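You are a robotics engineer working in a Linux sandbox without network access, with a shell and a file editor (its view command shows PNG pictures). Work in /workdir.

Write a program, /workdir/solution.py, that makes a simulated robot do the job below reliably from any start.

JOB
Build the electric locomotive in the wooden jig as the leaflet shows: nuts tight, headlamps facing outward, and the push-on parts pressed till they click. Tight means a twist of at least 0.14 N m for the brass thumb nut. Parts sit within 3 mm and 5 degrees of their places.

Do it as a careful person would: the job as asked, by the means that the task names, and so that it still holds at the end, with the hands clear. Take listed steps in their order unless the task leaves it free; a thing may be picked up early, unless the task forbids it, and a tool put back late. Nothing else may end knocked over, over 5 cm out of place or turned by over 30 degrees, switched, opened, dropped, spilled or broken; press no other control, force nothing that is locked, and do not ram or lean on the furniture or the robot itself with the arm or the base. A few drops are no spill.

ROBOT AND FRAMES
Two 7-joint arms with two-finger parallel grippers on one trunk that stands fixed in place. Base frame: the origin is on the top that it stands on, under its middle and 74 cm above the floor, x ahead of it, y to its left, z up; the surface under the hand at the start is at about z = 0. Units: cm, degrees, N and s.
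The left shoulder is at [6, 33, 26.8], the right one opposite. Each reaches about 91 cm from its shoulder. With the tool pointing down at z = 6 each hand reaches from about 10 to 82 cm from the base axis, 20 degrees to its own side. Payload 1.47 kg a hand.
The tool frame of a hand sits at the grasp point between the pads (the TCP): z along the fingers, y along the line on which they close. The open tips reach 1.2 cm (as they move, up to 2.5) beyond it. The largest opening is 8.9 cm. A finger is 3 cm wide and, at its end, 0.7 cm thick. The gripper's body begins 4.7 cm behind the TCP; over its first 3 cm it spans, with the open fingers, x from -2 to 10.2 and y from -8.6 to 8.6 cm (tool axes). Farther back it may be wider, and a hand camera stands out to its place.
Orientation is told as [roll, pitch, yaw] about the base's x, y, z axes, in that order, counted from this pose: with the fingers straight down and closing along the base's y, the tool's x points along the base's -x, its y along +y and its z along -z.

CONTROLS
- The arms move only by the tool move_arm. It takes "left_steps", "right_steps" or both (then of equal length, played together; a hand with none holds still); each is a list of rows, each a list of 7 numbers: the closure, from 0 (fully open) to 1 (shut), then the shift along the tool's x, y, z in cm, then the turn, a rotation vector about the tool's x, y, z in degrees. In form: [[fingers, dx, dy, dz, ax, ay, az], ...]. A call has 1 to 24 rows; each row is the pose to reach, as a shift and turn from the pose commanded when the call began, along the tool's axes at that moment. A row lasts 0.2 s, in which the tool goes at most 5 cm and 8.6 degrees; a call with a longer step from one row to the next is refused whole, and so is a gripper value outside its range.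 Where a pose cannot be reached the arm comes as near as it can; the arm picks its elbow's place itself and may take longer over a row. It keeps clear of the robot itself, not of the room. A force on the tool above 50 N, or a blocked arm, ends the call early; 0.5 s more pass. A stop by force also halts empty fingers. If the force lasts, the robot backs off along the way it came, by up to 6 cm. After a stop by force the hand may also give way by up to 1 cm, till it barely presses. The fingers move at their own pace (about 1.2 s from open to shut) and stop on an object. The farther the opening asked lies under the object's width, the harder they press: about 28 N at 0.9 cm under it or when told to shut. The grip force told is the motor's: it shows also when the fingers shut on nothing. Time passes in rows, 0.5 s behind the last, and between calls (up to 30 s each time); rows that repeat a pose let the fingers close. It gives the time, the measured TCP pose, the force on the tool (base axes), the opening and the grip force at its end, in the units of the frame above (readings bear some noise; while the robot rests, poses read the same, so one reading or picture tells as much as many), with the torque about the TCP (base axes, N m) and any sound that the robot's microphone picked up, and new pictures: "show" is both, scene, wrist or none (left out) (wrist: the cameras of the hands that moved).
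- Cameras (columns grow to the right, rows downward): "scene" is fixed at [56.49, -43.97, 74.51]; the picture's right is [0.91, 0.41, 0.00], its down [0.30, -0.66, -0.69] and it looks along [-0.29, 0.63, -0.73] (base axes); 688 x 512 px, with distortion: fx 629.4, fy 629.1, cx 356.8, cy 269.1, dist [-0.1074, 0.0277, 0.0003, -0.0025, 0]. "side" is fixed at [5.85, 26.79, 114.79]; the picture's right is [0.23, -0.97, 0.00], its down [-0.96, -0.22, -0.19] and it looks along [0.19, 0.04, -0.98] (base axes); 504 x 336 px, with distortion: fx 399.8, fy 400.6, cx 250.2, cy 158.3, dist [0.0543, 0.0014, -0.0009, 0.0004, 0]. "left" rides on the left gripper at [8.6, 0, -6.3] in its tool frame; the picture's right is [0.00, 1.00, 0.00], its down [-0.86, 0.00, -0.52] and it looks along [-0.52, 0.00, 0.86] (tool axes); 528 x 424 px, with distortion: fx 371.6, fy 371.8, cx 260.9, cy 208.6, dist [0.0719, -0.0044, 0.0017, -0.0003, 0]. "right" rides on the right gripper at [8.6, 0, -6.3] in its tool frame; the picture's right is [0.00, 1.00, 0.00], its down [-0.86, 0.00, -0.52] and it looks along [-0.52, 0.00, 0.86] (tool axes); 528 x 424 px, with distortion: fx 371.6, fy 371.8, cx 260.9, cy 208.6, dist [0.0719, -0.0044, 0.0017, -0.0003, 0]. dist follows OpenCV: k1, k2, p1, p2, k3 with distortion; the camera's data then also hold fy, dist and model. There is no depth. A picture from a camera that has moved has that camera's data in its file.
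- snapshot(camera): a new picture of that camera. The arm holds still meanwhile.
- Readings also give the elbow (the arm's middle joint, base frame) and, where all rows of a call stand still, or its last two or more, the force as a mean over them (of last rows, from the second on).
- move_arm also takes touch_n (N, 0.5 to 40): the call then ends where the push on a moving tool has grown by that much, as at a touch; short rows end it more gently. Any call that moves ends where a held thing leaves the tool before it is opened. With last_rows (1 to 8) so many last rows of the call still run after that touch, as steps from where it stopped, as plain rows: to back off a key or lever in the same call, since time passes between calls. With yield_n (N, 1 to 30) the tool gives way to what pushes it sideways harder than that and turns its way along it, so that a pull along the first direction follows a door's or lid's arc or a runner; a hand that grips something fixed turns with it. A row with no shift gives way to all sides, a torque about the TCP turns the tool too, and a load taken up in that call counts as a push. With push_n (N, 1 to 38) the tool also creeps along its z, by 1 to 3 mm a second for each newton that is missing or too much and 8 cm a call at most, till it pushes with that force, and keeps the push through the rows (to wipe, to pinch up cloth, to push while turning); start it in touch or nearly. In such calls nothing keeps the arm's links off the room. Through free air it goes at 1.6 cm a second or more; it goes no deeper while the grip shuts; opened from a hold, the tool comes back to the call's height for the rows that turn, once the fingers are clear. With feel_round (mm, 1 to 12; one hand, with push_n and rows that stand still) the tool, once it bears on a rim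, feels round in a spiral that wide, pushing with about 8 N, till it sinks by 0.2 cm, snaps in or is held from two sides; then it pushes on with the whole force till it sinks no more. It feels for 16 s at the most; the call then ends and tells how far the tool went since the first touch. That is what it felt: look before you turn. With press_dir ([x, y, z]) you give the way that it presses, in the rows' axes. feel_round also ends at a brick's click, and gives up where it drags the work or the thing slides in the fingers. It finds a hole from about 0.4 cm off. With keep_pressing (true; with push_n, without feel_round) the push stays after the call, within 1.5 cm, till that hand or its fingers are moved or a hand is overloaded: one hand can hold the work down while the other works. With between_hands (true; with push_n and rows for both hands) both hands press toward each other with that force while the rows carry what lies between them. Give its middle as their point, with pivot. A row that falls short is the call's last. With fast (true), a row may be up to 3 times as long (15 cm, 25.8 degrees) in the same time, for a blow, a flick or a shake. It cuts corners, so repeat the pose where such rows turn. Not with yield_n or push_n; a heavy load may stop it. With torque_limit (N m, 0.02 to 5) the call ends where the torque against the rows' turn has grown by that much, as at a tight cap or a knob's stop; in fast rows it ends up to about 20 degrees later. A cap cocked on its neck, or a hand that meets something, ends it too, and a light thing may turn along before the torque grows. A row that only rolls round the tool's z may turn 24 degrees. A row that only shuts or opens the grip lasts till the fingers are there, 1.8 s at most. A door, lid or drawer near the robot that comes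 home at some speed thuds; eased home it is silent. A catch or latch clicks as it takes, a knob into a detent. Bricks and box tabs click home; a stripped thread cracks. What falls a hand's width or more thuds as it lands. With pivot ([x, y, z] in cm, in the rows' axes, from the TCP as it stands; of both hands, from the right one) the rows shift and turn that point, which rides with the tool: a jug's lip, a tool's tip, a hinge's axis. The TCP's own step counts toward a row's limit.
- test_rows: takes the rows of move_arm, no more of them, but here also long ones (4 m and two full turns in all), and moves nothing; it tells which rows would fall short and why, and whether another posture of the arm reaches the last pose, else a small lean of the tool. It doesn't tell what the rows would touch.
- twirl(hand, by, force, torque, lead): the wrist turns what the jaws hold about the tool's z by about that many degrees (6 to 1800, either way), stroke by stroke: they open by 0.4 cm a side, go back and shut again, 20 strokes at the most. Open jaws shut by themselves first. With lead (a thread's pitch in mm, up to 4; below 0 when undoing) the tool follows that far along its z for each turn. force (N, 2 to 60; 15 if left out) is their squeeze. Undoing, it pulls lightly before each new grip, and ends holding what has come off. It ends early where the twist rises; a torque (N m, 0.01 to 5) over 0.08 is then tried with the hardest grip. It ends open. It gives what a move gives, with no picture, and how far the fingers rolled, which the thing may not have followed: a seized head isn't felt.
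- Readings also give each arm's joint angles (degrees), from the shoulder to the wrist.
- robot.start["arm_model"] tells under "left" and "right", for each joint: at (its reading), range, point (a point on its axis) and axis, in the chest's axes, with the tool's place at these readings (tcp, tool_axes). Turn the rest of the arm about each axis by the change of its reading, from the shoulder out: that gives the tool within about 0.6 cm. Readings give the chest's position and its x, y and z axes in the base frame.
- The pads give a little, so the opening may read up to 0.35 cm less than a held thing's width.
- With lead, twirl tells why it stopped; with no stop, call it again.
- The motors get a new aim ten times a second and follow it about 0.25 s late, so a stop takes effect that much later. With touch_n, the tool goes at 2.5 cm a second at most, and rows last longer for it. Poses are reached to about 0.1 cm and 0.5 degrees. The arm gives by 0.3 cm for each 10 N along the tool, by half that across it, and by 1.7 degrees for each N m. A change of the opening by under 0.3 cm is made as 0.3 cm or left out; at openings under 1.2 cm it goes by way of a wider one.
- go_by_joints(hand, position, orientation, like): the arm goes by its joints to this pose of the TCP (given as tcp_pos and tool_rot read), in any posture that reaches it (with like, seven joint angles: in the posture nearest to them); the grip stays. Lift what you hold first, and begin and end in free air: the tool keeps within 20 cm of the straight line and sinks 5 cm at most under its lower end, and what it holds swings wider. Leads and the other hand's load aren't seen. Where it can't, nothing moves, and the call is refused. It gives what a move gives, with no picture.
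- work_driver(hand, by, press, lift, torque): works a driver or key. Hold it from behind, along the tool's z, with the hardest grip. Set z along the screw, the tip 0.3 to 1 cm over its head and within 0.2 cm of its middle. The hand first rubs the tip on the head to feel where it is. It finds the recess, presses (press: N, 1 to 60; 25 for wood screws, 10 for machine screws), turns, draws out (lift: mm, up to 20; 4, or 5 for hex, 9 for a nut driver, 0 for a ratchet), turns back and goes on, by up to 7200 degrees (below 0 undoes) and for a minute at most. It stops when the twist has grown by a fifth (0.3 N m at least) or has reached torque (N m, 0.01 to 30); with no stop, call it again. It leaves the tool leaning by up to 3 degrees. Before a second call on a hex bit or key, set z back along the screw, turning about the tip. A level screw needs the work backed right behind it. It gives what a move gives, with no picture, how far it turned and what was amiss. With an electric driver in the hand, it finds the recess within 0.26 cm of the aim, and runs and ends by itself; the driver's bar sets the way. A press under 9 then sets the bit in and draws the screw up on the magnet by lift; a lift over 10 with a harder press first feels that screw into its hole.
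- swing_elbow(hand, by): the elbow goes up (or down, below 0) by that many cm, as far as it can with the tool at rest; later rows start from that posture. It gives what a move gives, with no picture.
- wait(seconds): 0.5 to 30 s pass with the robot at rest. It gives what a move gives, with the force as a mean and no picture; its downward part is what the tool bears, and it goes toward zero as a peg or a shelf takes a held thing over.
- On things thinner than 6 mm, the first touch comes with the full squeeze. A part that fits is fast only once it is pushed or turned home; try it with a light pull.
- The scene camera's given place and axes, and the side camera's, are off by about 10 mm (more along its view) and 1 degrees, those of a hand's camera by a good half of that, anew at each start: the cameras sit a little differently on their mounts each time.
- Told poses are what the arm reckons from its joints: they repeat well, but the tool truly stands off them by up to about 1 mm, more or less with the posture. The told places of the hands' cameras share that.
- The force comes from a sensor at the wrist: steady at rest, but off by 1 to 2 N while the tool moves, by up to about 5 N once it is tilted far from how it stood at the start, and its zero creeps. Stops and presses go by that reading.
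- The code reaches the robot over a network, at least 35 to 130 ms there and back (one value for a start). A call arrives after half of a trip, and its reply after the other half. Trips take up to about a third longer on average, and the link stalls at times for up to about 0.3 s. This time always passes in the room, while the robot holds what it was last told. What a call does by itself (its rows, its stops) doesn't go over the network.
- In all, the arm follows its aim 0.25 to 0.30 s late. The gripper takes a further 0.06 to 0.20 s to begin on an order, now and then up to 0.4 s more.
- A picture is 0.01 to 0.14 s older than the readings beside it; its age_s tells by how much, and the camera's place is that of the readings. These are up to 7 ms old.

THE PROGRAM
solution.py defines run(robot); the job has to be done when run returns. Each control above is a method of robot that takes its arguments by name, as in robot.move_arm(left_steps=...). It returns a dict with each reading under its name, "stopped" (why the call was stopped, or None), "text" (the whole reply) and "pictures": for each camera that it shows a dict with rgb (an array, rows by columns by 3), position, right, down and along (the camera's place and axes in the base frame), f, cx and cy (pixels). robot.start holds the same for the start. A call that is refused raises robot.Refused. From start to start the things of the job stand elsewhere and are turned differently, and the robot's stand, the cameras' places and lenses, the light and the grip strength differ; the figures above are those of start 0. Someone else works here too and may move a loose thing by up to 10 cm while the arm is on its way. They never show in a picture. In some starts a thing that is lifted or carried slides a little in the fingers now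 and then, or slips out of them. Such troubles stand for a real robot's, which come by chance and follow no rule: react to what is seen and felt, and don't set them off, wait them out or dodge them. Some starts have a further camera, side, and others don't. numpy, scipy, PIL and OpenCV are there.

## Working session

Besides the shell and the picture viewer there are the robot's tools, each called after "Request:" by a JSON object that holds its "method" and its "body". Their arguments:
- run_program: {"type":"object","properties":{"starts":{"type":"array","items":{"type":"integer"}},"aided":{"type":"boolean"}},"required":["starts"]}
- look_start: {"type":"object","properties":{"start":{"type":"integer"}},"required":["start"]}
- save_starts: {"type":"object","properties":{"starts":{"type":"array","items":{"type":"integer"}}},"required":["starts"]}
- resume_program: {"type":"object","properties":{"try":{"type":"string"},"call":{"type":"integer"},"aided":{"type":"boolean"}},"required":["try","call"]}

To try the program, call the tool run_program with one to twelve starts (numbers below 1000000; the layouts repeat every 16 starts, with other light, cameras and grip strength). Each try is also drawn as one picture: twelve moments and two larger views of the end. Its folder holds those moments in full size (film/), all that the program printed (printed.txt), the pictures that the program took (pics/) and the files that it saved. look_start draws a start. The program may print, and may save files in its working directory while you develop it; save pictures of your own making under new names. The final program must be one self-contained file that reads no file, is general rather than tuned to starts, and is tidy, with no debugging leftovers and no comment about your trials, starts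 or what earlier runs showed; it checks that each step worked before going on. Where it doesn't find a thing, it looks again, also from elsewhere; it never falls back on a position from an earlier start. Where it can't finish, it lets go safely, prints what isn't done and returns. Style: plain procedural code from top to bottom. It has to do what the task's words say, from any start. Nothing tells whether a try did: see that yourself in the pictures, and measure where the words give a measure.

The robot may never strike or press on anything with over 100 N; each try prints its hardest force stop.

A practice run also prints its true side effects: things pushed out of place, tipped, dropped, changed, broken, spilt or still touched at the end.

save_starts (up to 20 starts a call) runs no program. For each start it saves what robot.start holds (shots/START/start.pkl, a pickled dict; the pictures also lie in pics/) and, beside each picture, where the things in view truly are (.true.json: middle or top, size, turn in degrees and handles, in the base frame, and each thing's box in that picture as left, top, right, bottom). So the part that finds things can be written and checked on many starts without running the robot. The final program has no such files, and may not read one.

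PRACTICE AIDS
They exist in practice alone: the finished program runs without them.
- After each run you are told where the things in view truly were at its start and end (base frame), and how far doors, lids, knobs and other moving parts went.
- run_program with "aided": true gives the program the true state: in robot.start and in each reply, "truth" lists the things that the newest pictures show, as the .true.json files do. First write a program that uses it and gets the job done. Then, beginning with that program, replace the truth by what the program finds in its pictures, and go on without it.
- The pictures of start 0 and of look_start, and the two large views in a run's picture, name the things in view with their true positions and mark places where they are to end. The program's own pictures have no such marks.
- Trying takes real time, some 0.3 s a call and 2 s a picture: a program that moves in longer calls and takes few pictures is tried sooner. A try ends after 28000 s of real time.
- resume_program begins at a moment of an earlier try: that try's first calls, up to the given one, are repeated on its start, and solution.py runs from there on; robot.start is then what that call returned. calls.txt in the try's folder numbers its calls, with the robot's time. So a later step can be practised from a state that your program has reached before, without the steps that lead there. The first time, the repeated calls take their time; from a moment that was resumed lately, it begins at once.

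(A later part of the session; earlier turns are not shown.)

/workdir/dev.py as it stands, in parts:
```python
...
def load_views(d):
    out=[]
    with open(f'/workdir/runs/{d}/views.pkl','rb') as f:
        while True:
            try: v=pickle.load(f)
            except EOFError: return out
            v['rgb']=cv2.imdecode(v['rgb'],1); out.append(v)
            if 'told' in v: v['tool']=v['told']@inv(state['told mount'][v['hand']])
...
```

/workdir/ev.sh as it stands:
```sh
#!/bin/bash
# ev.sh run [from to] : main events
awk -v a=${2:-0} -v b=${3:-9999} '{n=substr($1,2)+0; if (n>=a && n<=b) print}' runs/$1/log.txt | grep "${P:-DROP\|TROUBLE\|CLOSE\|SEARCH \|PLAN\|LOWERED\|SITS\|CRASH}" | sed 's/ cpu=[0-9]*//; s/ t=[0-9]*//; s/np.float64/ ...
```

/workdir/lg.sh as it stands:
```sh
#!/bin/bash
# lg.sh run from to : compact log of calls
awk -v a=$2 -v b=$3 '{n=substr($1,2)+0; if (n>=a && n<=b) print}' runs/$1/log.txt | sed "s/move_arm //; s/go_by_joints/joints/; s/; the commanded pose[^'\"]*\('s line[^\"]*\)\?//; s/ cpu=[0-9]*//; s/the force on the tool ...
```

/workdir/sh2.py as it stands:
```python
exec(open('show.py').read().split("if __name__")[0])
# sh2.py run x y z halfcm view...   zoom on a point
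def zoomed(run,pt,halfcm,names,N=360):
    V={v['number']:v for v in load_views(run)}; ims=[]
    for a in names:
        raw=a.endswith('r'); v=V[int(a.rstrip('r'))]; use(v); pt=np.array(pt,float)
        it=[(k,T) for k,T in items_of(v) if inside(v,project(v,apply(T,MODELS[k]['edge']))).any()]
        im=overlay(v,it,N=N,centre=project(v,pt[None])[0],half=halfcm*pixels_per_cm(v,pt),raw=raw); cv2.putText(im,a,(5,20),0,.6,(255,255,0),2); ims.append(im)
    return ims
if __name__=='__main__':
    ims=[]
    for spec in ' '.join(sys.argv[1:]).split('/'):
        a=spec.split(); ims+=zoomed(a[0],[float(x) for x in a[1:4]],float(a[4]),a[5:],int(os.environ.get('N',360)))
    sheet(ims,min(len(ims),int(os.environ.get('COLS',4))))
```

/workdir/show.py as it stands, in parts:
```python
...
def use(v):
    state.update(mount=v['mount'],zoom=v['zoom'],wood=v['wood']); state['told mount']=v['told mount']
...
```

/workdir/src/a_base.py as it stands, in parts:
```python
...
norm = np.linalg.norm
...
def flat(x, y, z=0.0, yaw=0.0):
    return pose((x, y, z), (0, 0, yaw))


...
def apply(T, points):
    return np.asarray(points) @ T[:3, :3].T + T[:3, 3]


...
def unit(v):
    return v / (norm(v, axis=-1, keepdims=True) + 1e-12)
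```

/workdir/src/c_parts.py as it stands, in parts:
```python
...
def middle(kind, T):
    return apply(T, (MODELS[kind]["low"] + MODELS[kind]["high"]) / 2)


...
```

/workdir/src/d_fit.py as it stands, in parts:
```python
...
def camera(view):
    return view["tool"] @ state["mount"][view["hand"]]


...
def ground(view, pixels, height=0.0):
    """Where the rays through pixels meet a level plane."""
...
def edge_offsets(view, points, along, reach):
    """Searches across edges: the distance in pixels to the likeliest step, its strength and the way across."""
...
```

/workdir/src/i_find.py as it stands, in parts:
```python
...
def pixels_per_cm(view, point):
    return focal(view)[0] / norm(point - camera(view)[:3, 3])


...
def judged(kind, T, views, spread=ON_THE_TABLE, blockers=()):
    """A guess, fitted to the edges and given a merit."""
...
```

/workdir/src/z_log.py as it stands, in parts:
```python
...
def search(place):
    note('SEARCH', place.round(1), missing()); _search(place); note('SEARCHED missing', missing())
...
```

```bash
cd /workdir && cat > closes.py <<'EOF'
import re,sys,glob,ast,numpy as np
for f in sorted(glob.glob(f'runs/{sys.argv[1]}*/log.txt')):
    out=[]
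    for l in open(f):
        m=re.match(r'\[(\d+).*CLOSE (\w+) (\w+) ([\d.]+) perched (\w+) \[(.*?)\] up \[(.*?)\] truth (.*)',l)
        if not m: continue
        p=np.array(m[6].split(),float); up=np.array(m[7].split(),float); T=ast.literal_eval(m[8])
        d,tilt=min([(np.linalg.norm(np.array(t[1])[:2]-p[:2]),t[2]) for t in T],default=(99,0))
        out.append(f"{m[1]}{m[2][:4]}{'P' if m[5]=='True' else ''} {m[4]}"+(f" {np.degrees(np.arccos(up[2].clip(-1,1))):.0f}/{tilt}" if d<3.2 else ' X'))
    print(f.split('/')[1][4:],'; '.join(out))
EOF
python closes.py 022; W=190 ./ev.sh 022_start9 80 330 | grep -v SEARCH | cut -c1-175 | sed 's/red driving wh/w/g'
```

```text
start10 249motoP 0.09 X; 259motoP 0.09 X; 269motoP 0.13 X; 279motoP 0.1 X; 299motoP 0.09 X; 311motoP 0.13 X; 322motoP 0.18 X; 341motoP 0.11 X; 354motoP 0.11 X; 368motoP 0.11 X; 383motoP 0.12 X; 397motoP 0.12 X; 409motoP 0.17 X; 430motoP 0.14 X; 440motoP 0.1 X; 464motoP 0.13 X
start11 285foot 0.54 0/0; 365discP 0.17 106/48; 405disc 0.45 0/0; 564boar 0.52 0/0; 668cab 0.59 0/0; 859roof 0.6 X; 960pantP 0.21 X; 975pantP 0.28 X; 993pantP 0.28 X; 1006pantP 0.23 X; 1022pantP 0.29 X; 1039pantP 0.24 X; 1053pantP 0.25 X; 1067pantP 0.26 X; 1081pantP 0.28 X; 1095pantP 0.26 X; 1109pantP 0.27 X; 1121pantP 0.25 X
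start12 138whee 0.37 0/57; 280foot 0.41 0/0; 485nutP 0.49 0/180; 506nut 0.59 0/180; 734bonn 0.57 172/172; 806bonn 0.55 90/90; 837bonn 0.57 0/0; 1072lamp 0.56 X; 1108lamp 0.54 X; 1149lamp 0.5 X; 1194lamp 0.51 X; 1304lamp 0.48 X; 1333lamp 0.49 X; 1418lamp 0.43 X; 1499lampP 0.11 X; 1525lampP 0.04 X; 1545lampP 0.13 X; 1571lampP 0.52 X; 1596lamp 0.45 X
start13 278disc 0.46 0/0; 290spea 0.53 0/0; 421nut 0.62 0/0; 500boarP 0.05 X; 560boar 0.07 X; 620boar 0.08 X; 678boarP 0.14 X; 690boarP 0.14 X; 702boarP 0.18 X; 714boarP 0.17 X; 726boarP 0.15 X; 738boar 0.09 X; 758boarP 0.1 X; 768boar 0.07 X; 779boar 0.19 X; 795boar 0.09 X; 815boar 0.09 X; 825boar 0.08 X; 835boarP 0.1 X; 858boarP 0.14 X; 871boarP 0.16 X; 884boarP 0.16 X; 895boarP 0.13 X
start14 220moto 0.47 0/0; 518spea 0.58 72/69; 548spea 0.53 0/0; 881pant 0.48 X
start15 339nut 0.48 90/90; 428nut 0.55 0/0; 643bonnP 0.59 153/153; 670bonn 0.64 90/90; 753bonn 0.74 0/0; 830coupP 0.26 28/0; 854coupP 0.09 X; 877coupP 0.1 X; 890coupP 0.0 X; 900coupP 0.0 X; 923coupP 0.0 X; 1038coupP 0.08 X; 1048coupP 0.0 X; 1058coupP 0.12 X; 1068coupP 0.12 X; 1080coupP 0.09 X; 1100coupP 0.11 X; 1112coupP 0.12 X; 1124coupP 0.12 X; 1136coupP 0.06 X; 1156coupP 0.08 X; 1166coupP 0.07 X; 1179coup 0.08 90/0; 1202coupP 0.07 X; 1212coupP 0.06 X; 1222coupP 0.08 X; 1267coupP 0.15 X; 1284coup 0.12 X; 1300coupP 0.16 X; 1317coupP 0.19 X; 1334coupP 0.19 X
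start8 83chas 0.59 90/90; 113chas 0.62 90/90; 142chas 0.47 0/0; 180chas 0.42 0/0; 268whee 0.48 0/11; 544nutP 0 X; 668nut 0.6 0/0; 688nutP 0.2 80/0; 726nutP 0.16 63/5; 763nut 0.58 0/0; 798nut 0.55 0/0; 823nut 0.17 0/0; 842nut 0.71 0/0; 881nut 0.74 0/0; 916nut 0.62 0/0; 954nut 0.52 0/0; 992nut 0.68 0/0; 1028nut 0.7 0/0; 1063nut 0.62 0/0; 1099nut 0.8 0/0
start9 154wheeP 0.1 X; 168whee 0.09 X; 178wheeP 0.07 X; 198wheeP 0.23 98/28; 210wheeP 0.24 98/28; 222wheeP 0.23 99/28; 234wheeP 0.23 96/28; 265whee 0.45 0/51; 629boar 0.5 0/0; 713spea 0.51 0/0; 1077lampP 0.19 X; 1089lampP 0.1 X; 1101lampP 0.11 X; 1113lampP 0.09 X; 1133lampP 0.12 X; 1147lampP 0.17 X; 1161lampP 0.19 X; 1173lamp 0.18 X; 1267lamp 0.19 X; 1280lamp 0.15 X; 1294lampP 0.17 X; 1308lampP 0.35 X; 1322lampP 0.31 X
[84] PLAN chassis left 1.7 True [13.88 58.88 0] [32.01 51.91 2.54] w 2.4 tilt 0 up 1.0
[108] LOWERED chassis left [0.01 -0.11 0.06 -0.55 -0.3 0.42]
[114] SITS_WELL chassis 0.81 [-0 0 -0 0.05 0.08 -0.03]
[114] PLAN wheelset left 0.4 True [17.22 70.64 -0] [32.07 55.49 2.19] w 3.8 tilt 0 up 1.0
[129] DROP wheelset:b [34.99 55.62 10.37]
[131] TROUBLE the part was dropped for practice
[154] CLOSE wheelset False 0.1 perched True [43.7 46.95 -0.06] up [-0.26 -0.28 -0.92] truth [('w',[25.2,64.0,1.4],11),('w',[35.8,54.9,2.0],28)]
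[168] CLOSE wheelset False 0.09 perched False [58.14 63.13 0] up [0 0 1.] truth [('w',[25.2,64.0,1.4],11),('w',[35.8,54.9,2.0],28)]
[178] CLOSE wheelset False 0.07 perched True [42.22 43.63 -0.76] up [-0.31 -0.73 -0.61] truth [('w',[25.2,64.0,1.4],11),('w',[35.8,54.9,2.0],28)]
[198] CLOSE wheelset True 0.23 perched True [35.54 53.46 2.14] up [-0.91 0.39 -0.14] truth [('w',[25.2,64.0,1.4],11),('w',[35.8,54.9,2.0],28)]
[198] TROUBLE the wheelset cannot be reached
[210] CLOSE wheelset True 0.24 perched True [35.56 53.42 2.17] up [-0.91 0.4 -0.14] truth [('w',[25.2,64.0,1.4],11),('w',[35.8,54.9,2.0],28)]
[210] TROUBLE the wheelset cannot be reached
[222] CLOSE wheelset True 0.23 perched True [35.55 53.44 2.18] up [-0.9 0.4 -0.15] truth [('w',[25.2,64.0,1.4],11),('w',[35.8,54.9,2.0],28)]
[222] TROUBLE the wheelset cannot be reached
[234] CLOSE wheelset True 0.23 perched True [35.51 53.42 2.1] up [-0.91 0.39 -0.1] truth [('w',[25.2,64.0,1.4],11),('w',[35.8,54.9,2.0],28)]
[234] PLAN wheelset left 9.6 PINCH [35.51 53.42 2.1] w 4.0 tilt 0 up -0.1
[245] TROUBLE something is in the way of the wheelset on the table
[249] TROUBLE something is in the way of the wheelset on the table
[265] CLOSE wheelset True 0.45 perched False [16.83 58.16 0] up [0 -0 1.] truth [('w',[25.2,64.0,1.4],11),('w',[16.7,58.3,1.5],51)]
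[265] PLAN wheelset left 1.5 True [16.83 58.16 0] [32.07 55.49 2.19] w 3.8 tilt 0 up 1.0
[288] LOWERED wheelset left [0.04 0.01 -0.02 0.07 -0.37 0.11]
[294] SITS_WELL wheelset 0.69 [0.06 -0.05 0.06 -0.05 0.01 -0.03]
[294] PLAN wheelset left 8.3 False [25.2 63.97 -0.04] [17.62 63.88 0] w 3.8 tilt -10 up 1.0
[313] PLAN wheelset left 1.0 True [17.62 63.88 0] [32.03 48.28 2.19] w 3.8 tilt 0 up 1.0
```

```bash
cd /workdir && W=130 P="DROP\|view\|SEARCH\|CLOSE" ./ev.sh 022_start9 1030 1080 | sed 's/ F .*//' | tr '\n' ';' | cut -c1-900; echo; W=200 P="DROP\|view\|SEARCH\|CLOSE\|PLAN\|TROUBLE" ./ev.sh 022_start15 800 846 | sed 's/ F .*//'| tr '\n' ';'; echo;  W=140 P="DROP\|CLOSE\|PLAN\|TROUBLE\|LOWERED\|SITS\|took\|relocate" ./ev.sh 022_start12 1200 1640
```

```text
[1037] view 176 left pick_up;[1043] view 177 left take;[1050] view 178 left check_grip;[1052] DROP lamp:o [31.96 59.97 10.16];[1057] SEARCH [31.3 58.9 10.4] ['lamp'];[1061] view 179 left views_round;[1064] view 180 left views_round;[1067] view 181 left views_round;[1071] view 182 left views_round;[1074] view 183 left views_round;[1077] view 184 left views_round;[1077] CLOSE lamp True 0.19 perched True [32.31 62.81 -0.75] up [-0.59 -0.44 -0.68] truth [];[1077] SEARCHED missing [];

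[800] view 130 right check_grip;[802] DROP coupling:o [31.89 7.74 6.12];[804] TROUBLE the part was dropped for practice;[807] SEARCH [32.5 8.9 6.1] ['coupling'];[814] view 131 left views_round;[817] view 132 left views_round;[820] view 133 left views_round;[824] view 134 left views_round;[827] view 135 left views_round;[830] view 136 left views_round;[830] CLOSE coupling True 0.26 perched True [31.59 7.47 5.33] up [-0.26 0.4 0.88] truth [('hook coupling',[24.8,1.6,0.8],0),('hook coupling',[31.9,8.2,5.3],0)];[830] SEARCHED missing [];[830] PLAN coupling right 9.0 PINCH [31.59 7.47 5.33] w 1.5 tilt 0 up 0.88;[839] TROUBLE the fingers did not get the coupling;
[1204] took lamp 0.49 [-0.02 -0 -0] [-0 -0 1.16] w 1.43
[1211] PLAN lamp right 9.8 False [50.59 -29.75 0.65] [51.16 -30.66 0] w 1.5 tilt 60 up 0.0
[1217] relocate lamp True 0.69 [0.21 -0 -0.06 0 -0.2 0]
[1223] took lamp 0.7 [-0.01 0.08 -0] [0 0 1.19] w 1.43
[1232] PLAN lamp right 0.0 True [51.16 -30.66 0] [31.86 20.3 8.87] w 1.2 tilt 0 up 1.0
[1236] relocate lamp True 0.56 [0.11 0.05 -0 -0 0.01 0.56]
[1242] took lamp 0.82 [0 -0.16 0] [0 0 0.46] w 1.23
[1257] LOWERED lamp right [-0.22 -0.02 0.06 -0.02 0.26 -0.34]
[1267] SITS_WELL lamp 0.85 [-0 0.01 -0.01 -0.05 -0.06 -0.05]
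[1267] PLAN lamp left 16.6 False [43.49 -21.92 0.55] [44.07 -22.35 0.65] w 1.5 tilt 0 up 0.0
[1276] relocate lamp True 0.66 [0.24 0 0.11 0 -0.47 -0]
[1282] took lamp 0.54 [-0.06 -0.02 -0] [-0 -0 -0.04] w 1.48
[1304] CLOSE lamp True 0.48 perched False [43.93 -22.28 0.55] up [-0 -1. -0] truth []
[1304] PLAN lamp right 11.1 False [43.93 -22.28 0.55] [44.12 -21.32 0] w 1.5 tilt 60 up -0.0
[1308] relocate lamp True 0.65 [-0.01 0 -0.03 0 1.96 -0]
[1314] took lamp 0.66 [0.01 -0.07 -0] [0.01 0 -1.35] w 1.43
[1333] CLOSE lamp True 0.49 perched False [44.16 -21.17 -0.09] up [-0 -0 1.] truth []
[1333] PLAN lamp left 0.0 True [44.16 -21.17 -0.09] [31.9 4.12 8.86] w 1.2 tilt 0 up 1.0
[1341] relocate lamp True 0.57 [-0.14 -0.06 0 -0 0 -2.01]
[1347] took lamp 0.55 [-0.08 0.08 -0] [0 -0 -0.3] w 1.23
[1361] LOWERED lamp left [0.3 0.14 -0.12 -0.02 0.35 0.36]
[1390] SITS_WELL lamp 0.37 [0.03 -0.29 0.04 0.01 0.12 0.91]
[1396] took lamp 0.37 [-0.27 -0.13 -0] [0 -0 0.68] w 1.23
[1396] TROUBLE the lamp does not sit as it should
[1418] CLOSE lamp True 0.43 perched False [32.72 -9.27 -0.07] up [0 0 1.] truth []
[1418] PLAN lamp left 0.0 True [32.72 -9.27 -0.07] [32.1 4.16 8.86] w 1.2 tilt 0 up 1.0
[1426] relocate lamp True 0.53 [-0.13 0.2 0 0 0 -4.42]
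[1432] took lamp 0.55 [-0.06 0.03 -0] [-0 -0 -0.67] w 1.23
[1446] LOWERED lamp left [0.28 0.17 -0.08 -0.11 0.35 0.2]
[1475] SITS_WELL lamp 0.23 [-0.06 -0.06 -0.03 0.03 -0.22 0.3]
[1478] SITS_WELL lamp 0.29 [-0.06 -0.1 -0.07 0.2 -0.04 0.63]
[1481] SITS_WELL lamp 0.19 [0 -0.13 0.04 0.08 0.02 -0.3]
[1487] took lamp 0.12 [-0.18 0.04 -0] [-0 0 0.13] w 1.23
[1487] TROUBLE the fingers did not get the lamp as they should
[1499] CLOSE lamp True 0.11 perched True [32.12 4.85 11.07] up [-0.35 0.43 -0.83] truth []
[1499] PLAN lamp right 12.1 PINCH [32.12 4.85 11.07] w 1.75 tilt 0 up -0.83
[1509] TROUBLE the fingers did not get the lamp
[1525] CLOSE lamp False 0.04 perched True [34.36 5.5 1.51] up [0.21 0.66 0.72] truth []
[1545] CLOSE lamp True 0.13 perched True [31.92 5.73 9.08] up [-0.03 0.01 1.] truth []
[1545] PLAN lamp left 1.1 PINCH [31.92 5.73 9.08] w 1.75 tilt 0 up 1.0
[1571] CLOSE lamp True 0.52 perched True [44.68 0.14 -0.21] up [-0.01 0.01 1.] truth []
[1571] PLAN lamp right 0.4 PINCH [44.68 0.14 -0.21] w 1.75 tilt 0 up 1.0
[1596] CLOSE lamp True 0.45 perched False [45.1 0.07 0.06] up [-0 -0 1.] truth []
[1596] PLAN lamp left 0.0 True [45.1 0.07 0.06] [32.12 3.74 8.86] w 1.2 tilt 0 up 1.0
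[1600] relocate lamp True 0.37 [-0.02 -0.04 -0 0 0 -0.23]
[1606] took lamp 0.71 [-0 0.06 0] [0 -0 -1.21] w 1.23
[1618] LOWERED lamp left [0.1 -0.09 0.2 0 0.08 -0.13]
[1628] SITS_WELL lamp 0.7 [0.01 0.02 0.03 -0.03 -0.2 0.54]
```

```bash
cd /workdir && W=175 ./lg.sh 022_start12 1347 1372 | grep -v "joints\|wait"; P="view" ./ev.sh 022_start12 1347 1392 | sed 's/ F .*//' | tr '\n' ';'
```

```text
[1347 t=2809] view 219 left take F [-0.9,0.3,0.2]
[1347 t=2809] took lamp 0.55 [-0.08 0.08 -0. ] [ 0. -0. -0.3] w 1.23
[1348 t=2810] > l (2,[1,0,-0,-2,0,0,0]) tcp [44.16,-21.19,4.65] [-0.1,0.1,90.3] F [-0.7,0.7,-0.4]  w 1.23 26.9  
[1349 t=2812] > l (2,[1,0.01,-0.01,-5.35,0,0,0]) tcp [44.17,-21.26,9.92] [-0.1,0.1,90.3] F [-0.8,0.3,0]  w 1.23 27  
[1352 t=2817] view 220 left check_grip F [-0.9,0.5,-0.2]
[1352 t=2817] grip lamp 0.59 [-0.02 0.01 0. ] [ 0. -0.18 -0.03] w 1.23
[1352 t=2817] sight_assembly all 0.42 [ 0. 0.27 0. -0. 0. 0.08]
[1352 t=2817] sight_assembly bonnet 0.49 [-0. 0.02 -0. -0. 0. 0.02]
[1353 t=2818] > l (2,[1,0,-2.76,0.01,-0.17,-0.34,-0.28]) tcp [32.16,4.18,17.29] [0,-0.4,-89.3] F [-0.9,0.6,-0.5]  w 1.23 27.2  
[1354 t=2821] > l (9,[1,0.04,0.04,4.35,0,0,0]) {'touch_n': 3} tcp [32.25,4.23,12.98] [-0.1,-0.4,-89.2] F [-0.8,0.3,0]  w 1.23 27.1  
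[1356 t=2822] view 221 left check_grip F [-1,0.3,-0.2]
[1356 t=2822] grip lamp 0.54 [-0.02 0.01 0. ] [-0. -0.69 0.15] w 1.23
[1356 t=2822] sight_assembly all 0.33 [ 0.01 -0.03 -0. 0. 0. 0.05]
[1356 t=2822] sight_assembly bonnet 0.44 [ 0. 0. -0. 0. 0. 0.01]
[1357 t=2824] > l (2,[1,-0.03,-0.04,0.33,-0.07,-0.35,0.44]) {'touch_n': 3} tcp [32.11,4.2,12.61] [0,-0.9,-90] F [-1,0.4,0]  w 1.23 26.9  
[1357 t=2824] home [32.18 4.19 11.63] -89.6
[1358 t=2825] > l (9,[1,0.01,0.07,1.28,0,0,-0]) {'touch_n': 2.5} tcp [32.19,4.17,12.2] [0,-0.9,-89.9] F [-0.9,0.7,0.2]  w 1.23 27.1  ["stopped in row 5: TOUCH"]
[1359 t=2827] > l (6,[1,0,0,0,0,0,0]) {'push_n': 4,'yield_n': 1} tcp [32.24,4.13,12.21] [0.2,-1,-89.9] F [-0.2,0.7,3.3]  w 1.23 26.5  
[1360 t=2832] > l (8,[1,0,0,0,0,0,0]) {'push_n': 8,'feel_round': 3} tcp [32.28,4.54,11.52] [-0.2,-0.1,-90] F [-0.8,0.6,0.1]  w 1.23 27.2  ['stopped in row 8: it sank and bears
[1361 t=2834] > l (6,[1,0,0,0,0,0,0]) {'push_n': 4,'yield_n': 1} tcp [32.32,4.49,11.51] [0,-0.4,-90] F [-1.9,0.4,4.1]  w 1.23 26.5  
[1361 t=2834] LOWERED lamp left [ 0.3 0.14 -0.12 -0.02 0.35 0.36]
[1362 t=2836] > l (8,[1,0,0,0,0,0,0]) {'push_n': 10,'yield_n': 1} tcp [32.33,4.49,11.51] [0.2,-0.4,-90] F [-1.9,1,9.4]  w 1.23 26.8  
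[1363 t=2839] > l (8,[1,0,0,0,0,0,0]) {'push_n': 14,'yield_n': 1} tcp [32.33,4.48,11.51] [0.2,-0.4,-90] F [-1.4,1.6,14.4]  w 1.23 26.6  
[1364 t=2841] > l (8,[1,0,0,0,0,0,0]) {'push_n': 18,'yield_n': 1} tcp [32.31,4.49,11.51] [0.3,-0.7,-90] F [-0.2,-0.1,16.2]  w 1.23 27.1  
[1365 t=2843] > l (8,[1,0,0,0,0,0,0]) {'push_n': 22,'yield_n': 1} tcp [32.32,4.48,11.51] [0.3,-0.4,-90] F [-1.6,0.2,22.2]  w 1.23 26.6  
[1366 t=2845] > l (8,[1,0,0,0,0,0,0]) {'push_n': 26,'yield_n': 1} tcp [32.32,4.48,11.51] [0.4,-0.5,-90] F [-0.7,0,25.1]  w 1.23 26.6  
[1367 t=2848] > l (8,[1,0,0,0,0,0,0]) {'push_n': 30,'yield_n': 1} tcp [32.31,4.48,11.5] [0.6,-0.6,-89.9] F [-0.2,0.7,29.9]  w 1.23 26.9  
[1368 t=2850] > l (8,[1,0,0,0,0,0,0]) {'push_n': 34,'yield_n': 1} tcp [32.31,4.48,11.5] [0.7,-0.7,-89.9] F [-1.4,0.4,33.4]  w 1.23 27.5  
[1369 t=2852] > l (6,[1,0,0,0,0,0,0]) {'push_n': 6,'yield_n': 1} tcp [32.01,4.8,11.51] [0.4,-0.6,-90] F [-1.3,0.4,6.8]  w 1.23 26.2  
[1370 t=2853] > l (6,[1,0,0,0,0,0,0]) {'push_n': 1,'yield_n': 1} tcp [31.88,4.95,11.51] [0.1,-0.2,-90] F [-1.2,0.9,1.4]  w 1.23 27.5  
[1371 t=2855] > l (2,[0.79,0,0,0,0,0,0]) tcp [31.9,4.91,11.52] [0.2,-0.4,-90] F [-1,0.7,0.4]  w 1.85 0  
[1372 t=2856] > l (6,[0.79,-0.03,0.02,-5,-0,-0,-0]) tcp [31.85,4.97,16.47] [0.2,-0.5,-90] F [-1.1,0.5,-0.4]  w 1.85 0.1  
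[1347] view 219 left take;[1352] view 220 left check_grip;[1356] view 221 left check_grip;[1390] view 222 left inspect;
```

```bash
cd /workdir && cat show.py | head -30; N=520 COLS=3 python sh2.py 022_start12 32 6 8 7 220 221 221r; P="sight_assembly\|PLAN" ./ev.sh 022_start12 840 1350 | sed 's/sight_assembly//; s/PLAN \(\w*\) \(\w*\).*/\1 \2/' | cut -c1-60 | tr '\n' ';' | cut -c1-2200
```

```text
exec(open('dev.py').read())
def use(v):
    state.update(mount=v['mount'],zoom=v['zoom'],wood=v['wood']); state['told mount']=v['told mount']
def items_of(v):
    it=list(v['things'])
    if v['held']: it.append((v['held'][0],v['tool']@v['held'][1]))
    return it
if __name__=='__main__':
    V=load_views(sys.argv[1]); V={v['number']:v for v in V}; ims=[]; half=int(os.environ.get('HALF',212)); N=int(os.environ.get('N',480))
    for a in sys.argv[2:]:
        raw=a.endswith('r'); v=V[int(a.rstrip('r'))]; use(v)
        c=(264,212) if half>=212 else project(v,apply(v['tool'],[(0,0,float(os.environ.get('Z',2.5)))]))[0]
        it=[(k,T) for k,T in items_of(v) if inside(v,project(v,apply(T,MODELS[k]['edge']))).any()]
        im=overlay(v,it,N=N,centre=c,half=half,raw=raw); cv2.putText(im,a,(5,20),0,.6,(255,255,0),2); ims.append(im)
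    sheet(ims,min(len(ims),int(os.environ.get('COLS',3))))
[855]  all 0.64 [0.01 0.01 0 -0 -0 -0.59];[855]  footplate 0.71 [0 0.01 -0 0 0 0.16];[859]  all 0.62 [-0.01 0.01 0 -0 -0 -0.07];[859]  footplate 0.64 [-0 0.01 -0 0 0 0.14];[872]  all 0.71 [-0.06 -0.08 -0 -0 -0 0.38];[872]  footplate 0.77 [-0.03 -0 -0 -0 -0 -0.03];[872] coupling left;[891]  all 0.46 [-0.14 -0.06 0 0 -0 0.09];[891]  footplate 0.68 [-0.01 -0 -0 0 0 -0.04];[895]  all 0.43 [0 0 -0 -0 -0 0.04];[895]  footplate 0.67 [-0 -0 0 0 0 -0.04];[906]  all 0.53 [0.01 -0.13 -0 -0 0 -0.28];[906]  footplate 0.6 [0.04 0.02 0 0 0 -0.08];[906] coupling right;[929] coupling right;[945]  all 0.69 [0.25 0.15 -0 -0 0 0.23];[945]  footplate 0.69 [-0.03 0.01 0 0 -0 0.05];[949]  all 0.68 [-0 -0 -0 -0 0 0.01];[949]  footplate 0.67 [-0.01 0.01 0 0 -0 0.01];[960]  all 0.71 [-0.02 0.11 -0 -0 0 -0.09];[960]  footplate 0.73 [-0.01 -0.02 -0 0 -0 -0.06];[960] roof left;[981] roof left;[996]  all 0.67 [-0.39 -0.25 0 -0 -0 -0.01];[996]  cab 0.69 [-0.01 0 0 -0 -0 0.22];[1000]  all 0.66 [-0.01 -0 0 -0 -0 -0.06];[1000]  cab 0.69 [-0.01 0 0 -0 -0 0.1];[1014]  all 0.63 [0.05 0 0 -0 0 0.32];[1014]  cab 0.7 [-0 0 -0 -0 0 -0.01];[1014] pantograph right;[1032]  all 0.7 [0.39 0.13 -0 -0 -0 0.04];[1032]  roof 0.75 [0 0.02 -0 -0 -0 0.02];[1036]  all 0.64 [-0.01 0.02 -0 -0 0 0.23];[1036]  roof 0.71 [0.01 0 -0 -0 0 -0.1];[1049]  all 0.67 [-0.07 0.03 -0 -0 -0 -0.19];[1049]  roof 0.75 [-0 -0 -0 0 -0 0.04];[1049] lamp right;[1072] lamp left;[1108] lamp left;[1149] lamp left;[1194] lamp right;[1211] lamp right;[1232] lamp right;[1248]  all 0.7 [0.06 -0 -0 -0 0 -0.02];[1248]  bonnet 0.85 [0 -0.01 -0 -0 -0 0.02];[1252]  all 0.69 [-0.01 0.01 -0 -0 0 0.04];[1252]  bonnet 0.86 [0 -0 -0 -0 -0 0.06];[1267]  all 0.65 [-0.1 0.02 -0 -0 0 -0.11];[1267]  bonnet 0.9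 [-0.01 0.01 0 0 -0 -0.01];[1267] lamp left;[1304] lamp right;[1333] lamp left;
```

View /workdir/v/a.png

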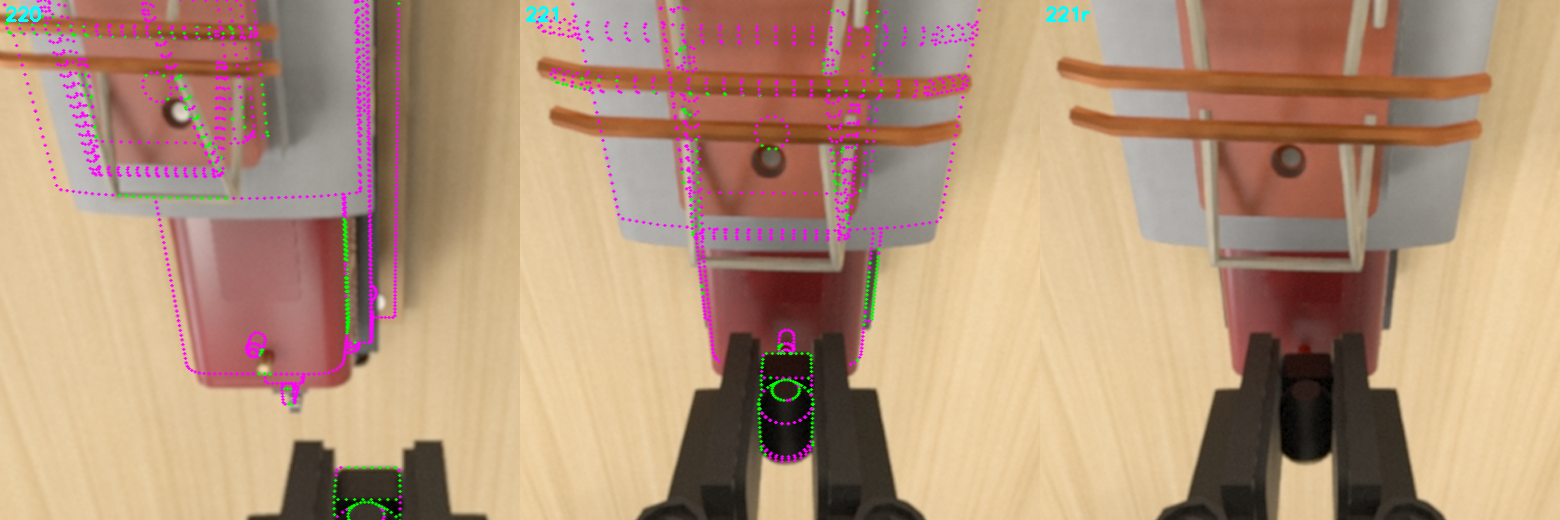

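```bash
cd /workdir && f(){ grep "  view" runs/$1/log.txt | awk -v a=$2 -v b=$3 '{n=substr($1,2)+0; if (n>=a && n<=b) printf "%sr ", $5}'; }; echo $(f 022_start11 355 365) / $(f 022_start9 188 198) / $(f 022_start12 1488 1499) / $(f 022_start12 1535 1545) / $(f 022_start9 1296 1308); grep -h "CLOSE" runs/022_start11/log.txt | sed -n 2p | cut -c1-250;  grep -h "CLOSE" runs/022_start9/log.txt | tail -n 2 | cut -c1-150; N=260 COLS=6 python sh2.py 022_start9 32 61 7 7 179r 180r 181r 182r 183r 184r / 022_start15 31.9 8.2 5.3 3 134r 135r 136r / 022_start12 32 4.8 9.5 3 $(f 022_start12 1488 1499) / 022_start9 35.8 54.9 2 4 $(f 022_start9 188 198) / 022_start11 35 -4 3 6 $(f 022_start11 355 365)
```

```text
61r 62r 63r / 40r 41r 42r 43r / 235r 236r 237r / 243r 244r 245r 246r / 229r 230r 231r
[365 t=607 cpu=140] CLOSE disc True 0.17 perched True [51.08 -9.89  1.68] up [-0.9   0.33 -0.27] truth [('round ballast ', [31.8, 41.5, 0.7], 0), ('round ballast ', [51.0, -9.6, 1.7], 48)]
[1308 t=2498 cpu=457] CLOSE lamp True 0.35 perched True [61.94 41.73 11.27] up [-0.15 -0.66  0.74] truth []
[1322 t=2528 cpu=469] CLOSE lamp True 0.31 perched True [61.88 41.83 11.27] up [-0.22 -0.65  0.73] truth []
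```

View /workdir/v/a.png

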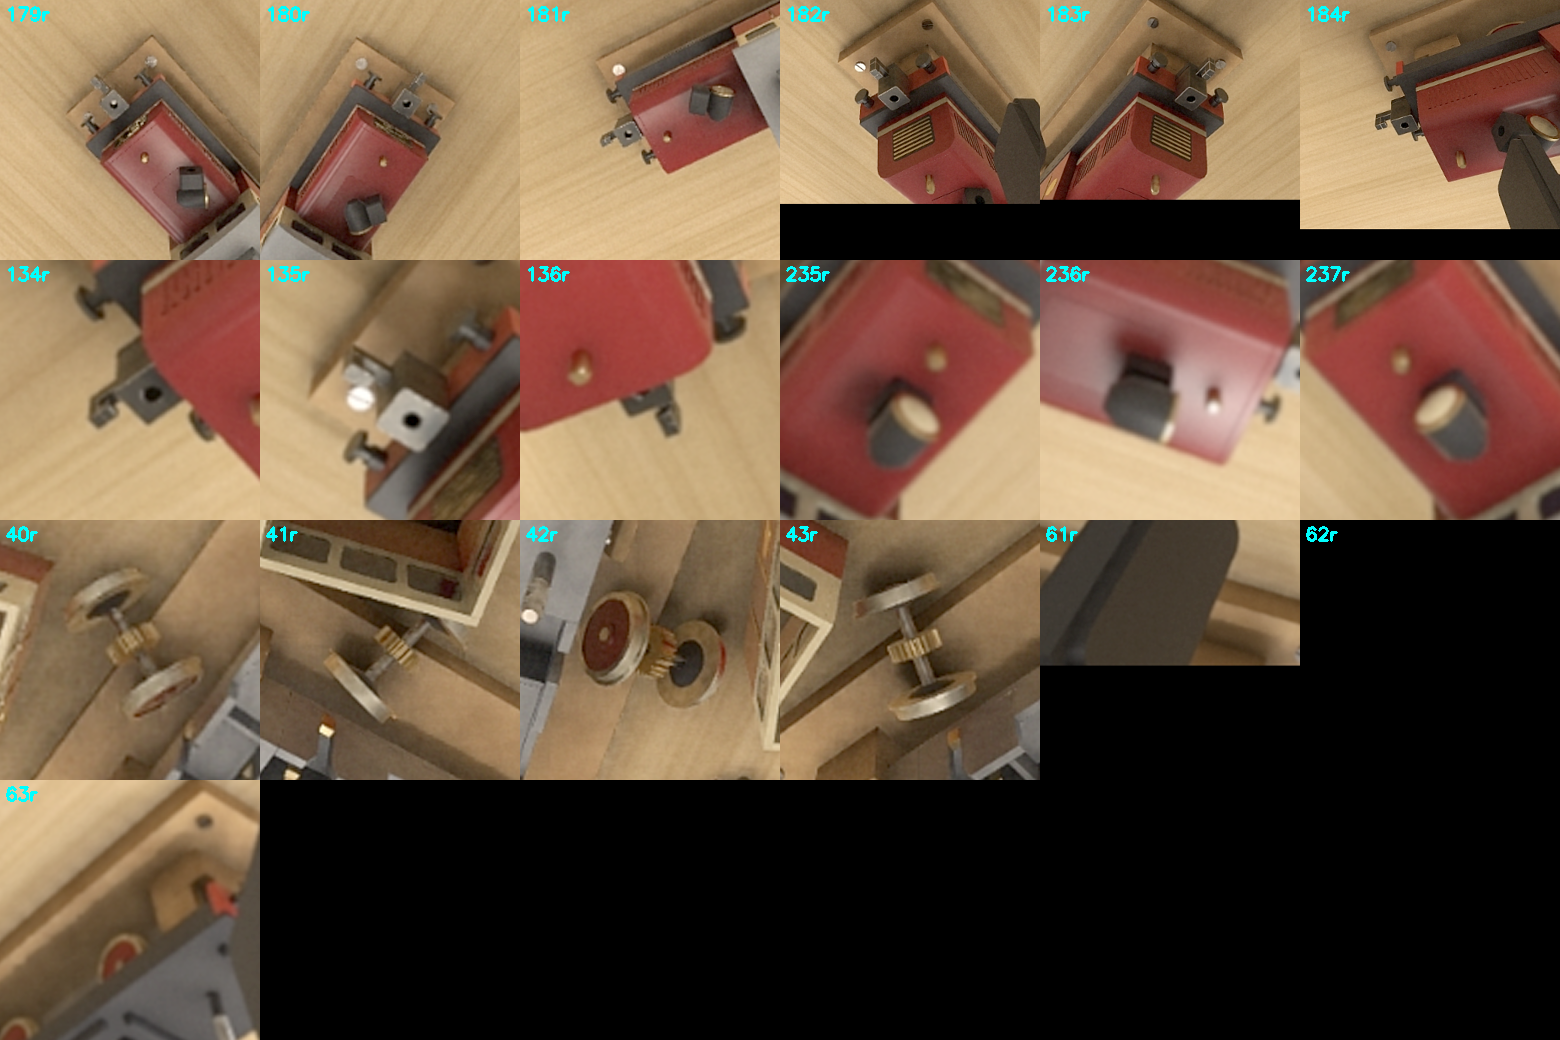

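```bash
cd /workdir && cat t_lost.py | head -40; cat ck.py; ls runs/022_start9 | grep ck_ | tr '\n' ' ' | cut -c1-900
```

```text
exec(open('ck.py').read())
def case(run,call,nums):
    ck(run,call); state['dice']=np.random.default_rng(0); V={v['number']:v for v in load_views(run)}; return [V[n] for n in nums]
def oddsheet(views,copies,c,half,things,N=360):
    ims=[]
    for v,k in zip(views,copies):
        w=half*pixels_per_cm(v,c); p=project(v,c[None])[0]
        ims.append(overlay(v,solids_of(things),N=N,centre=p,half=w,blockers=surroundings(*things)))
    for v,k in zip(views,copies):
        w=half*pixels_per_cm(v,c); p=project(v,c[None])[0]; r=v['rgb'].copy(); r[~k['bare']]=r[~k['bare']]//2+np.uint8([127,0,127])
        ims.append(overlay(dict(v,rgb=r),[],N=N,centre=p,half=w,raw=True))
    return ims
if __name__=='__main__':
    views=case('019_start17',589,(96,97,98)); th=loose('speaker')[0]; forget(th); t=time.process_time()
    S=surroundings(); C=[against_the_known(v,S) for v in views]; print(time.process_time()-t)
    P=odd_patches(C,np.array([26,0,0]),18); print([(len(p),p.mean(0).round(1)) for p in P],time.process_time()-t)
    F=[best_guess('speaker',any_attitude('speaker',p,C),C,ANYHOW,S) for p in P[:5]]
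    print([(round(g['merit'],2),middle('speaker',g['pose']).round(1),lean_of(g['pose']).round()) for g in F],time.process_time()-t)
    g=max(F,key=lambda g:g['merit']); state['things'].append(g); r=make_out(g,views); print(r['merit'],r['perched'],middle('speaker',r['pose']),lean_of(r['pose']),time.process_time()-t)
    g.update(r); sheet(oddsheet(views,C,np.array([23.5,0,2]),12,[g],480),3)
exec(open('show.py').read().split("if __name__")[0])
import gzip
def ck(run,n):
    state.update(pickle.load(gzip.open(glob.glob(f'runs/{run}/ck_{n:04d}_*')[0])))
    line=[l for l in open(f'runs/{run}/log.txt') if '>' in l and ' tcp ' in l and int(l[1:].split()[0])<=n]; r={'time_s':0}
    for h in HANDS:
        l=[l for l in line if re.search(r'> \w+ '+h[0]+' ',l)][-1]; m=re.search(r"tcp (\[.*?\]) (\[.*?\]) F .* w (\S+) \S+ q (\[.*?\])",l)
        r.update({h+'_tcp_pos':eval(m[1]),h+'_tool_rot':eval(m[2]),h+'_opening':float(m[3]),h+'_joint angles':eval(m[4])})
    state['reading']=r
def note(*a): print(*a)
ck_0046_chassis.pkl.gz ck_0065_chassis.pkl.gz ck_0084_chassis.pkl.gz ck_0114_wheelset.pkl.gz ck_0131_recover.pkl.gz ck_0198_recover.pkl.gz ck_0198_wheelset.pkl.gz ck_0210_recover.pkl.gz ck_0210_wheelset.pkl.gz ck_0222_recover.pkl.gz ck_0222_wheelset.pkl.gz ck_0234_wheelset.pkl.gz ck_0245_recover.pkl.gz ck_0249_recover.pkl.gz ck_0265_wheelset.pkl.gz ck_0294_wheelset.pkl.gz ck_0313_wheelset.pkl.gz ck_0344_motor.pkl.gz ck_0363_motor.pkl.gz ck_0393_footplate.pkl.gz ck_0412_footplate.pkl.gz ck_0446_disc.pkl.gz ck_0476_disc.pkl.gz ck_0495_disc.pkl.gz ck_0526_nut.pkl.gz ck_0559_nut.pkl.gz ck_0591_board.pkl.gz ck_0606_recover.pkl.gz ck_0629_board.pkl.gz ck_0663_speaker.pkl.gz ck_0682_speaker.pkl.gz ck_0697_recover.pkl.gz ck_0713_speaker.pkl.gz ck_0746_cab.pkl.gz ck_0776_bonnet.pkl.gz ck_0809_bonnet.pkl.gz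 ck_0844_coupling.pkl.gz ck_0874_coupling.pkl.gz ck_0907_roof.pkl.gz ck_0943_pantograph.pkl.
```

```bash
cd /workdir && grep -h "LOWERED nut" runs/019*/log.txt runs/022*/log.txt | awk '{gsub(/\[ */,"",$0); print $9}' | tr '\n' ' '; echo; cat > t.py <<'EOF'
exec(open('ck.py').read())
def collar(T,views):
    a=np.radians(np.arange(0,360,10)); out=[]
    ring=np.c_[0.76*np.cos(a),0.76*np.sin(a),0*a+1.0]; along=np.c_[-np.sin(a),np.cos(a),0*a]
    for v in views:
        P=apply(T,ring); s=edge_offsets(v,P,along,0.12*pixels_per_cm(v,T[:3,3]))[1]; near=unit((camera(v)[:3,3]-T[:3,3])*[1,1,0])@ring.T>0.4
        out.append(np.median(s[near]).round(3))
    return out
res=[]
for run in ['022_start12','022_start8','022_start13','022_start15','022_start9','022_start14','019_start21','019_start18']:
    V={v['number']:v for v in load_views(run)}; L=open(f'runs/{run}/log.txt').read().split('\n'); r=[]
    for i,l in enumerate(L):
        if ('relocate nut True' in l) or ('CLOSE nut True' in l and 'perched False' in l):
            nums=[int(re.search(r'view (\d+)',x)[1]) for x in L[max(0,i-14):i] if '  view' in x][-(1 if 'relocate' in l else 3):]
            v=V[nums[-1]]; use(v); c=ground(v,[(261,209)],0.5)[0]
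            T=min([T for k,T in v['things'] if k=='nut'],key=lambda T:norm(T[:3,3]-c)); T=flat(*middle('nut',T)[:2]); vs=[V[n] for n in nums]
            g=judged('nut',T,vs)
            if g['merit']>.3: r.append((nums[-1],*map(float,collar(g['pose'],vs))))
    print(run,r)
EOF
python t.py
```

```text
0.53 0.51 0.52 0.53 0.48 0.49 0.5 0.47 0.44 0.54 0.51 0.51 0. 0.49 0.54 0.45 0.53 0.55 0.55 0.5 1.98 0.51 0.54 
022_start12 [(75, 0.012000000104308128), (85, 0.0949999988079071, 0.1889999955892563, 0.0560000017285347), (86, 0.14300000667572021), (91, 0.007000000216066837), (94, 0.007000000216066837)]
022_start8 [(87, 0.007000000216066837), (110, 0.007000000216066837), (113, 0.004000000189989805), (119, 0.008999999612569809, 0.006000000052154064, 0.004999999888241291), (135, 0.006000000052154064), (140, 0.00800000037997961, 0.0, 0.004000000189989805), (149, 0.006000000052154064, 0.0, 0.004999999888241291), (150, 0.007000000216066837), (155, 0.006000000052154064, 0.0, 0.006000000052154064), (156, 0.00800000037997961), (161, 0.012000000104308128, 0.00800000037997961, 0.007000000216066837), (162, 0.00800000037997961), (167, 0.010999999940395355, 0.007000000216066837, 0.008999999612569809), (168, 0.006000000052154064), (173, 0.0, 0.006000000052154064, 0.003000000026077032), (174, 0.009999999776482582), (179, 0.00800000037997961, 0.0, 0.004999999888241291), (180, 0.010999999940395355), (185, 0.0, 0.008999999612569809, 0.004000000189989805), (186, 0.009999999776482582), (191, 0.008999999612569809, 0.003000000026077032, 0.006000000052154064)]
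022_start13 [(63, 0.009999999776482582), (68, 0.008999999612569809), (75, 0.006000000052154064, 0.004999999888241291, 0.008999999612569809), (76, 0.007000000216066837)]
022_start15 [(52, 0.014000000432133675), (60, 0.012000000104308128), (72, 0.00800000037997961)]
022_start9 [(98, 0.014000000432133675), (103, 0.014000000432133675)]
022_start14 [(61, 0.014000000432133675), (66, 0.012000000104308128), (69, 0.008999999612569809)]
019_start21 [(76, 0.010999999940395355), (81, 0.5299999713897705), (89, 0.27000001072883606)]
019_start18 [(71, 0.01600000075995922), (76, 0.008999999612569809)]
```

```bash
cd /workdir; ls; wc -l src/*.py; cat build.py
```

```text
build.py
cam.py
ck
ck.py
closes.py
db.pkl
dev.py
e1.py
ed.py
ev.sh
fit5.pkl
fit5b.pkl
fit5c.pkl
fitdim.py
lg.sh
lib0.py
o0
o1
old
paints.pkl
pics
r0.pkl
r1.pkl
r2.pkl
rect.py
runs
sh2.py
shots
show.py
solution.py
src
start0
t.py
t2.py
t_lost.py
t_mock.py
t_plan.py
t_rec.py
t_self.py
t_turn.py
v
x_a.py
x_b.py
x_c.py
x_drop.py
x_survey.py
    73 src/a_base.py
   136 src/b_solid.py
   143 src/c_parts.py
   213 src/d_fit.py
   131 src/e_arm.py
   114 src/f_room.py
   172 src/g_move.py
   108 src/h_map.py
   241 src/i_find.py
    83 src/j_survey.py
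   147 src/j_t_lost.py
   292 src/k_plan.py
   190 src/l_handle.py
   202 src/m_seat.py
   158 src/n_job.py
    95 src/z_log.py
  2498 total
import sys,glob
parts=sorted(glob.glob('/workdir/src/[a-y]_*.py'))
s=''.join(open(p).read() for p in parts)
if len(sys.argv)>1:
    s+='\n\n'+open('/workdir/src/z_log.py').read()
    for a in sys.argv[1:]:
        if a!='log': s+='\n\n'+open(a).read()
open('/workdir/solution.py','w').write(s); print(len(s.splitlines()),'lines')
```

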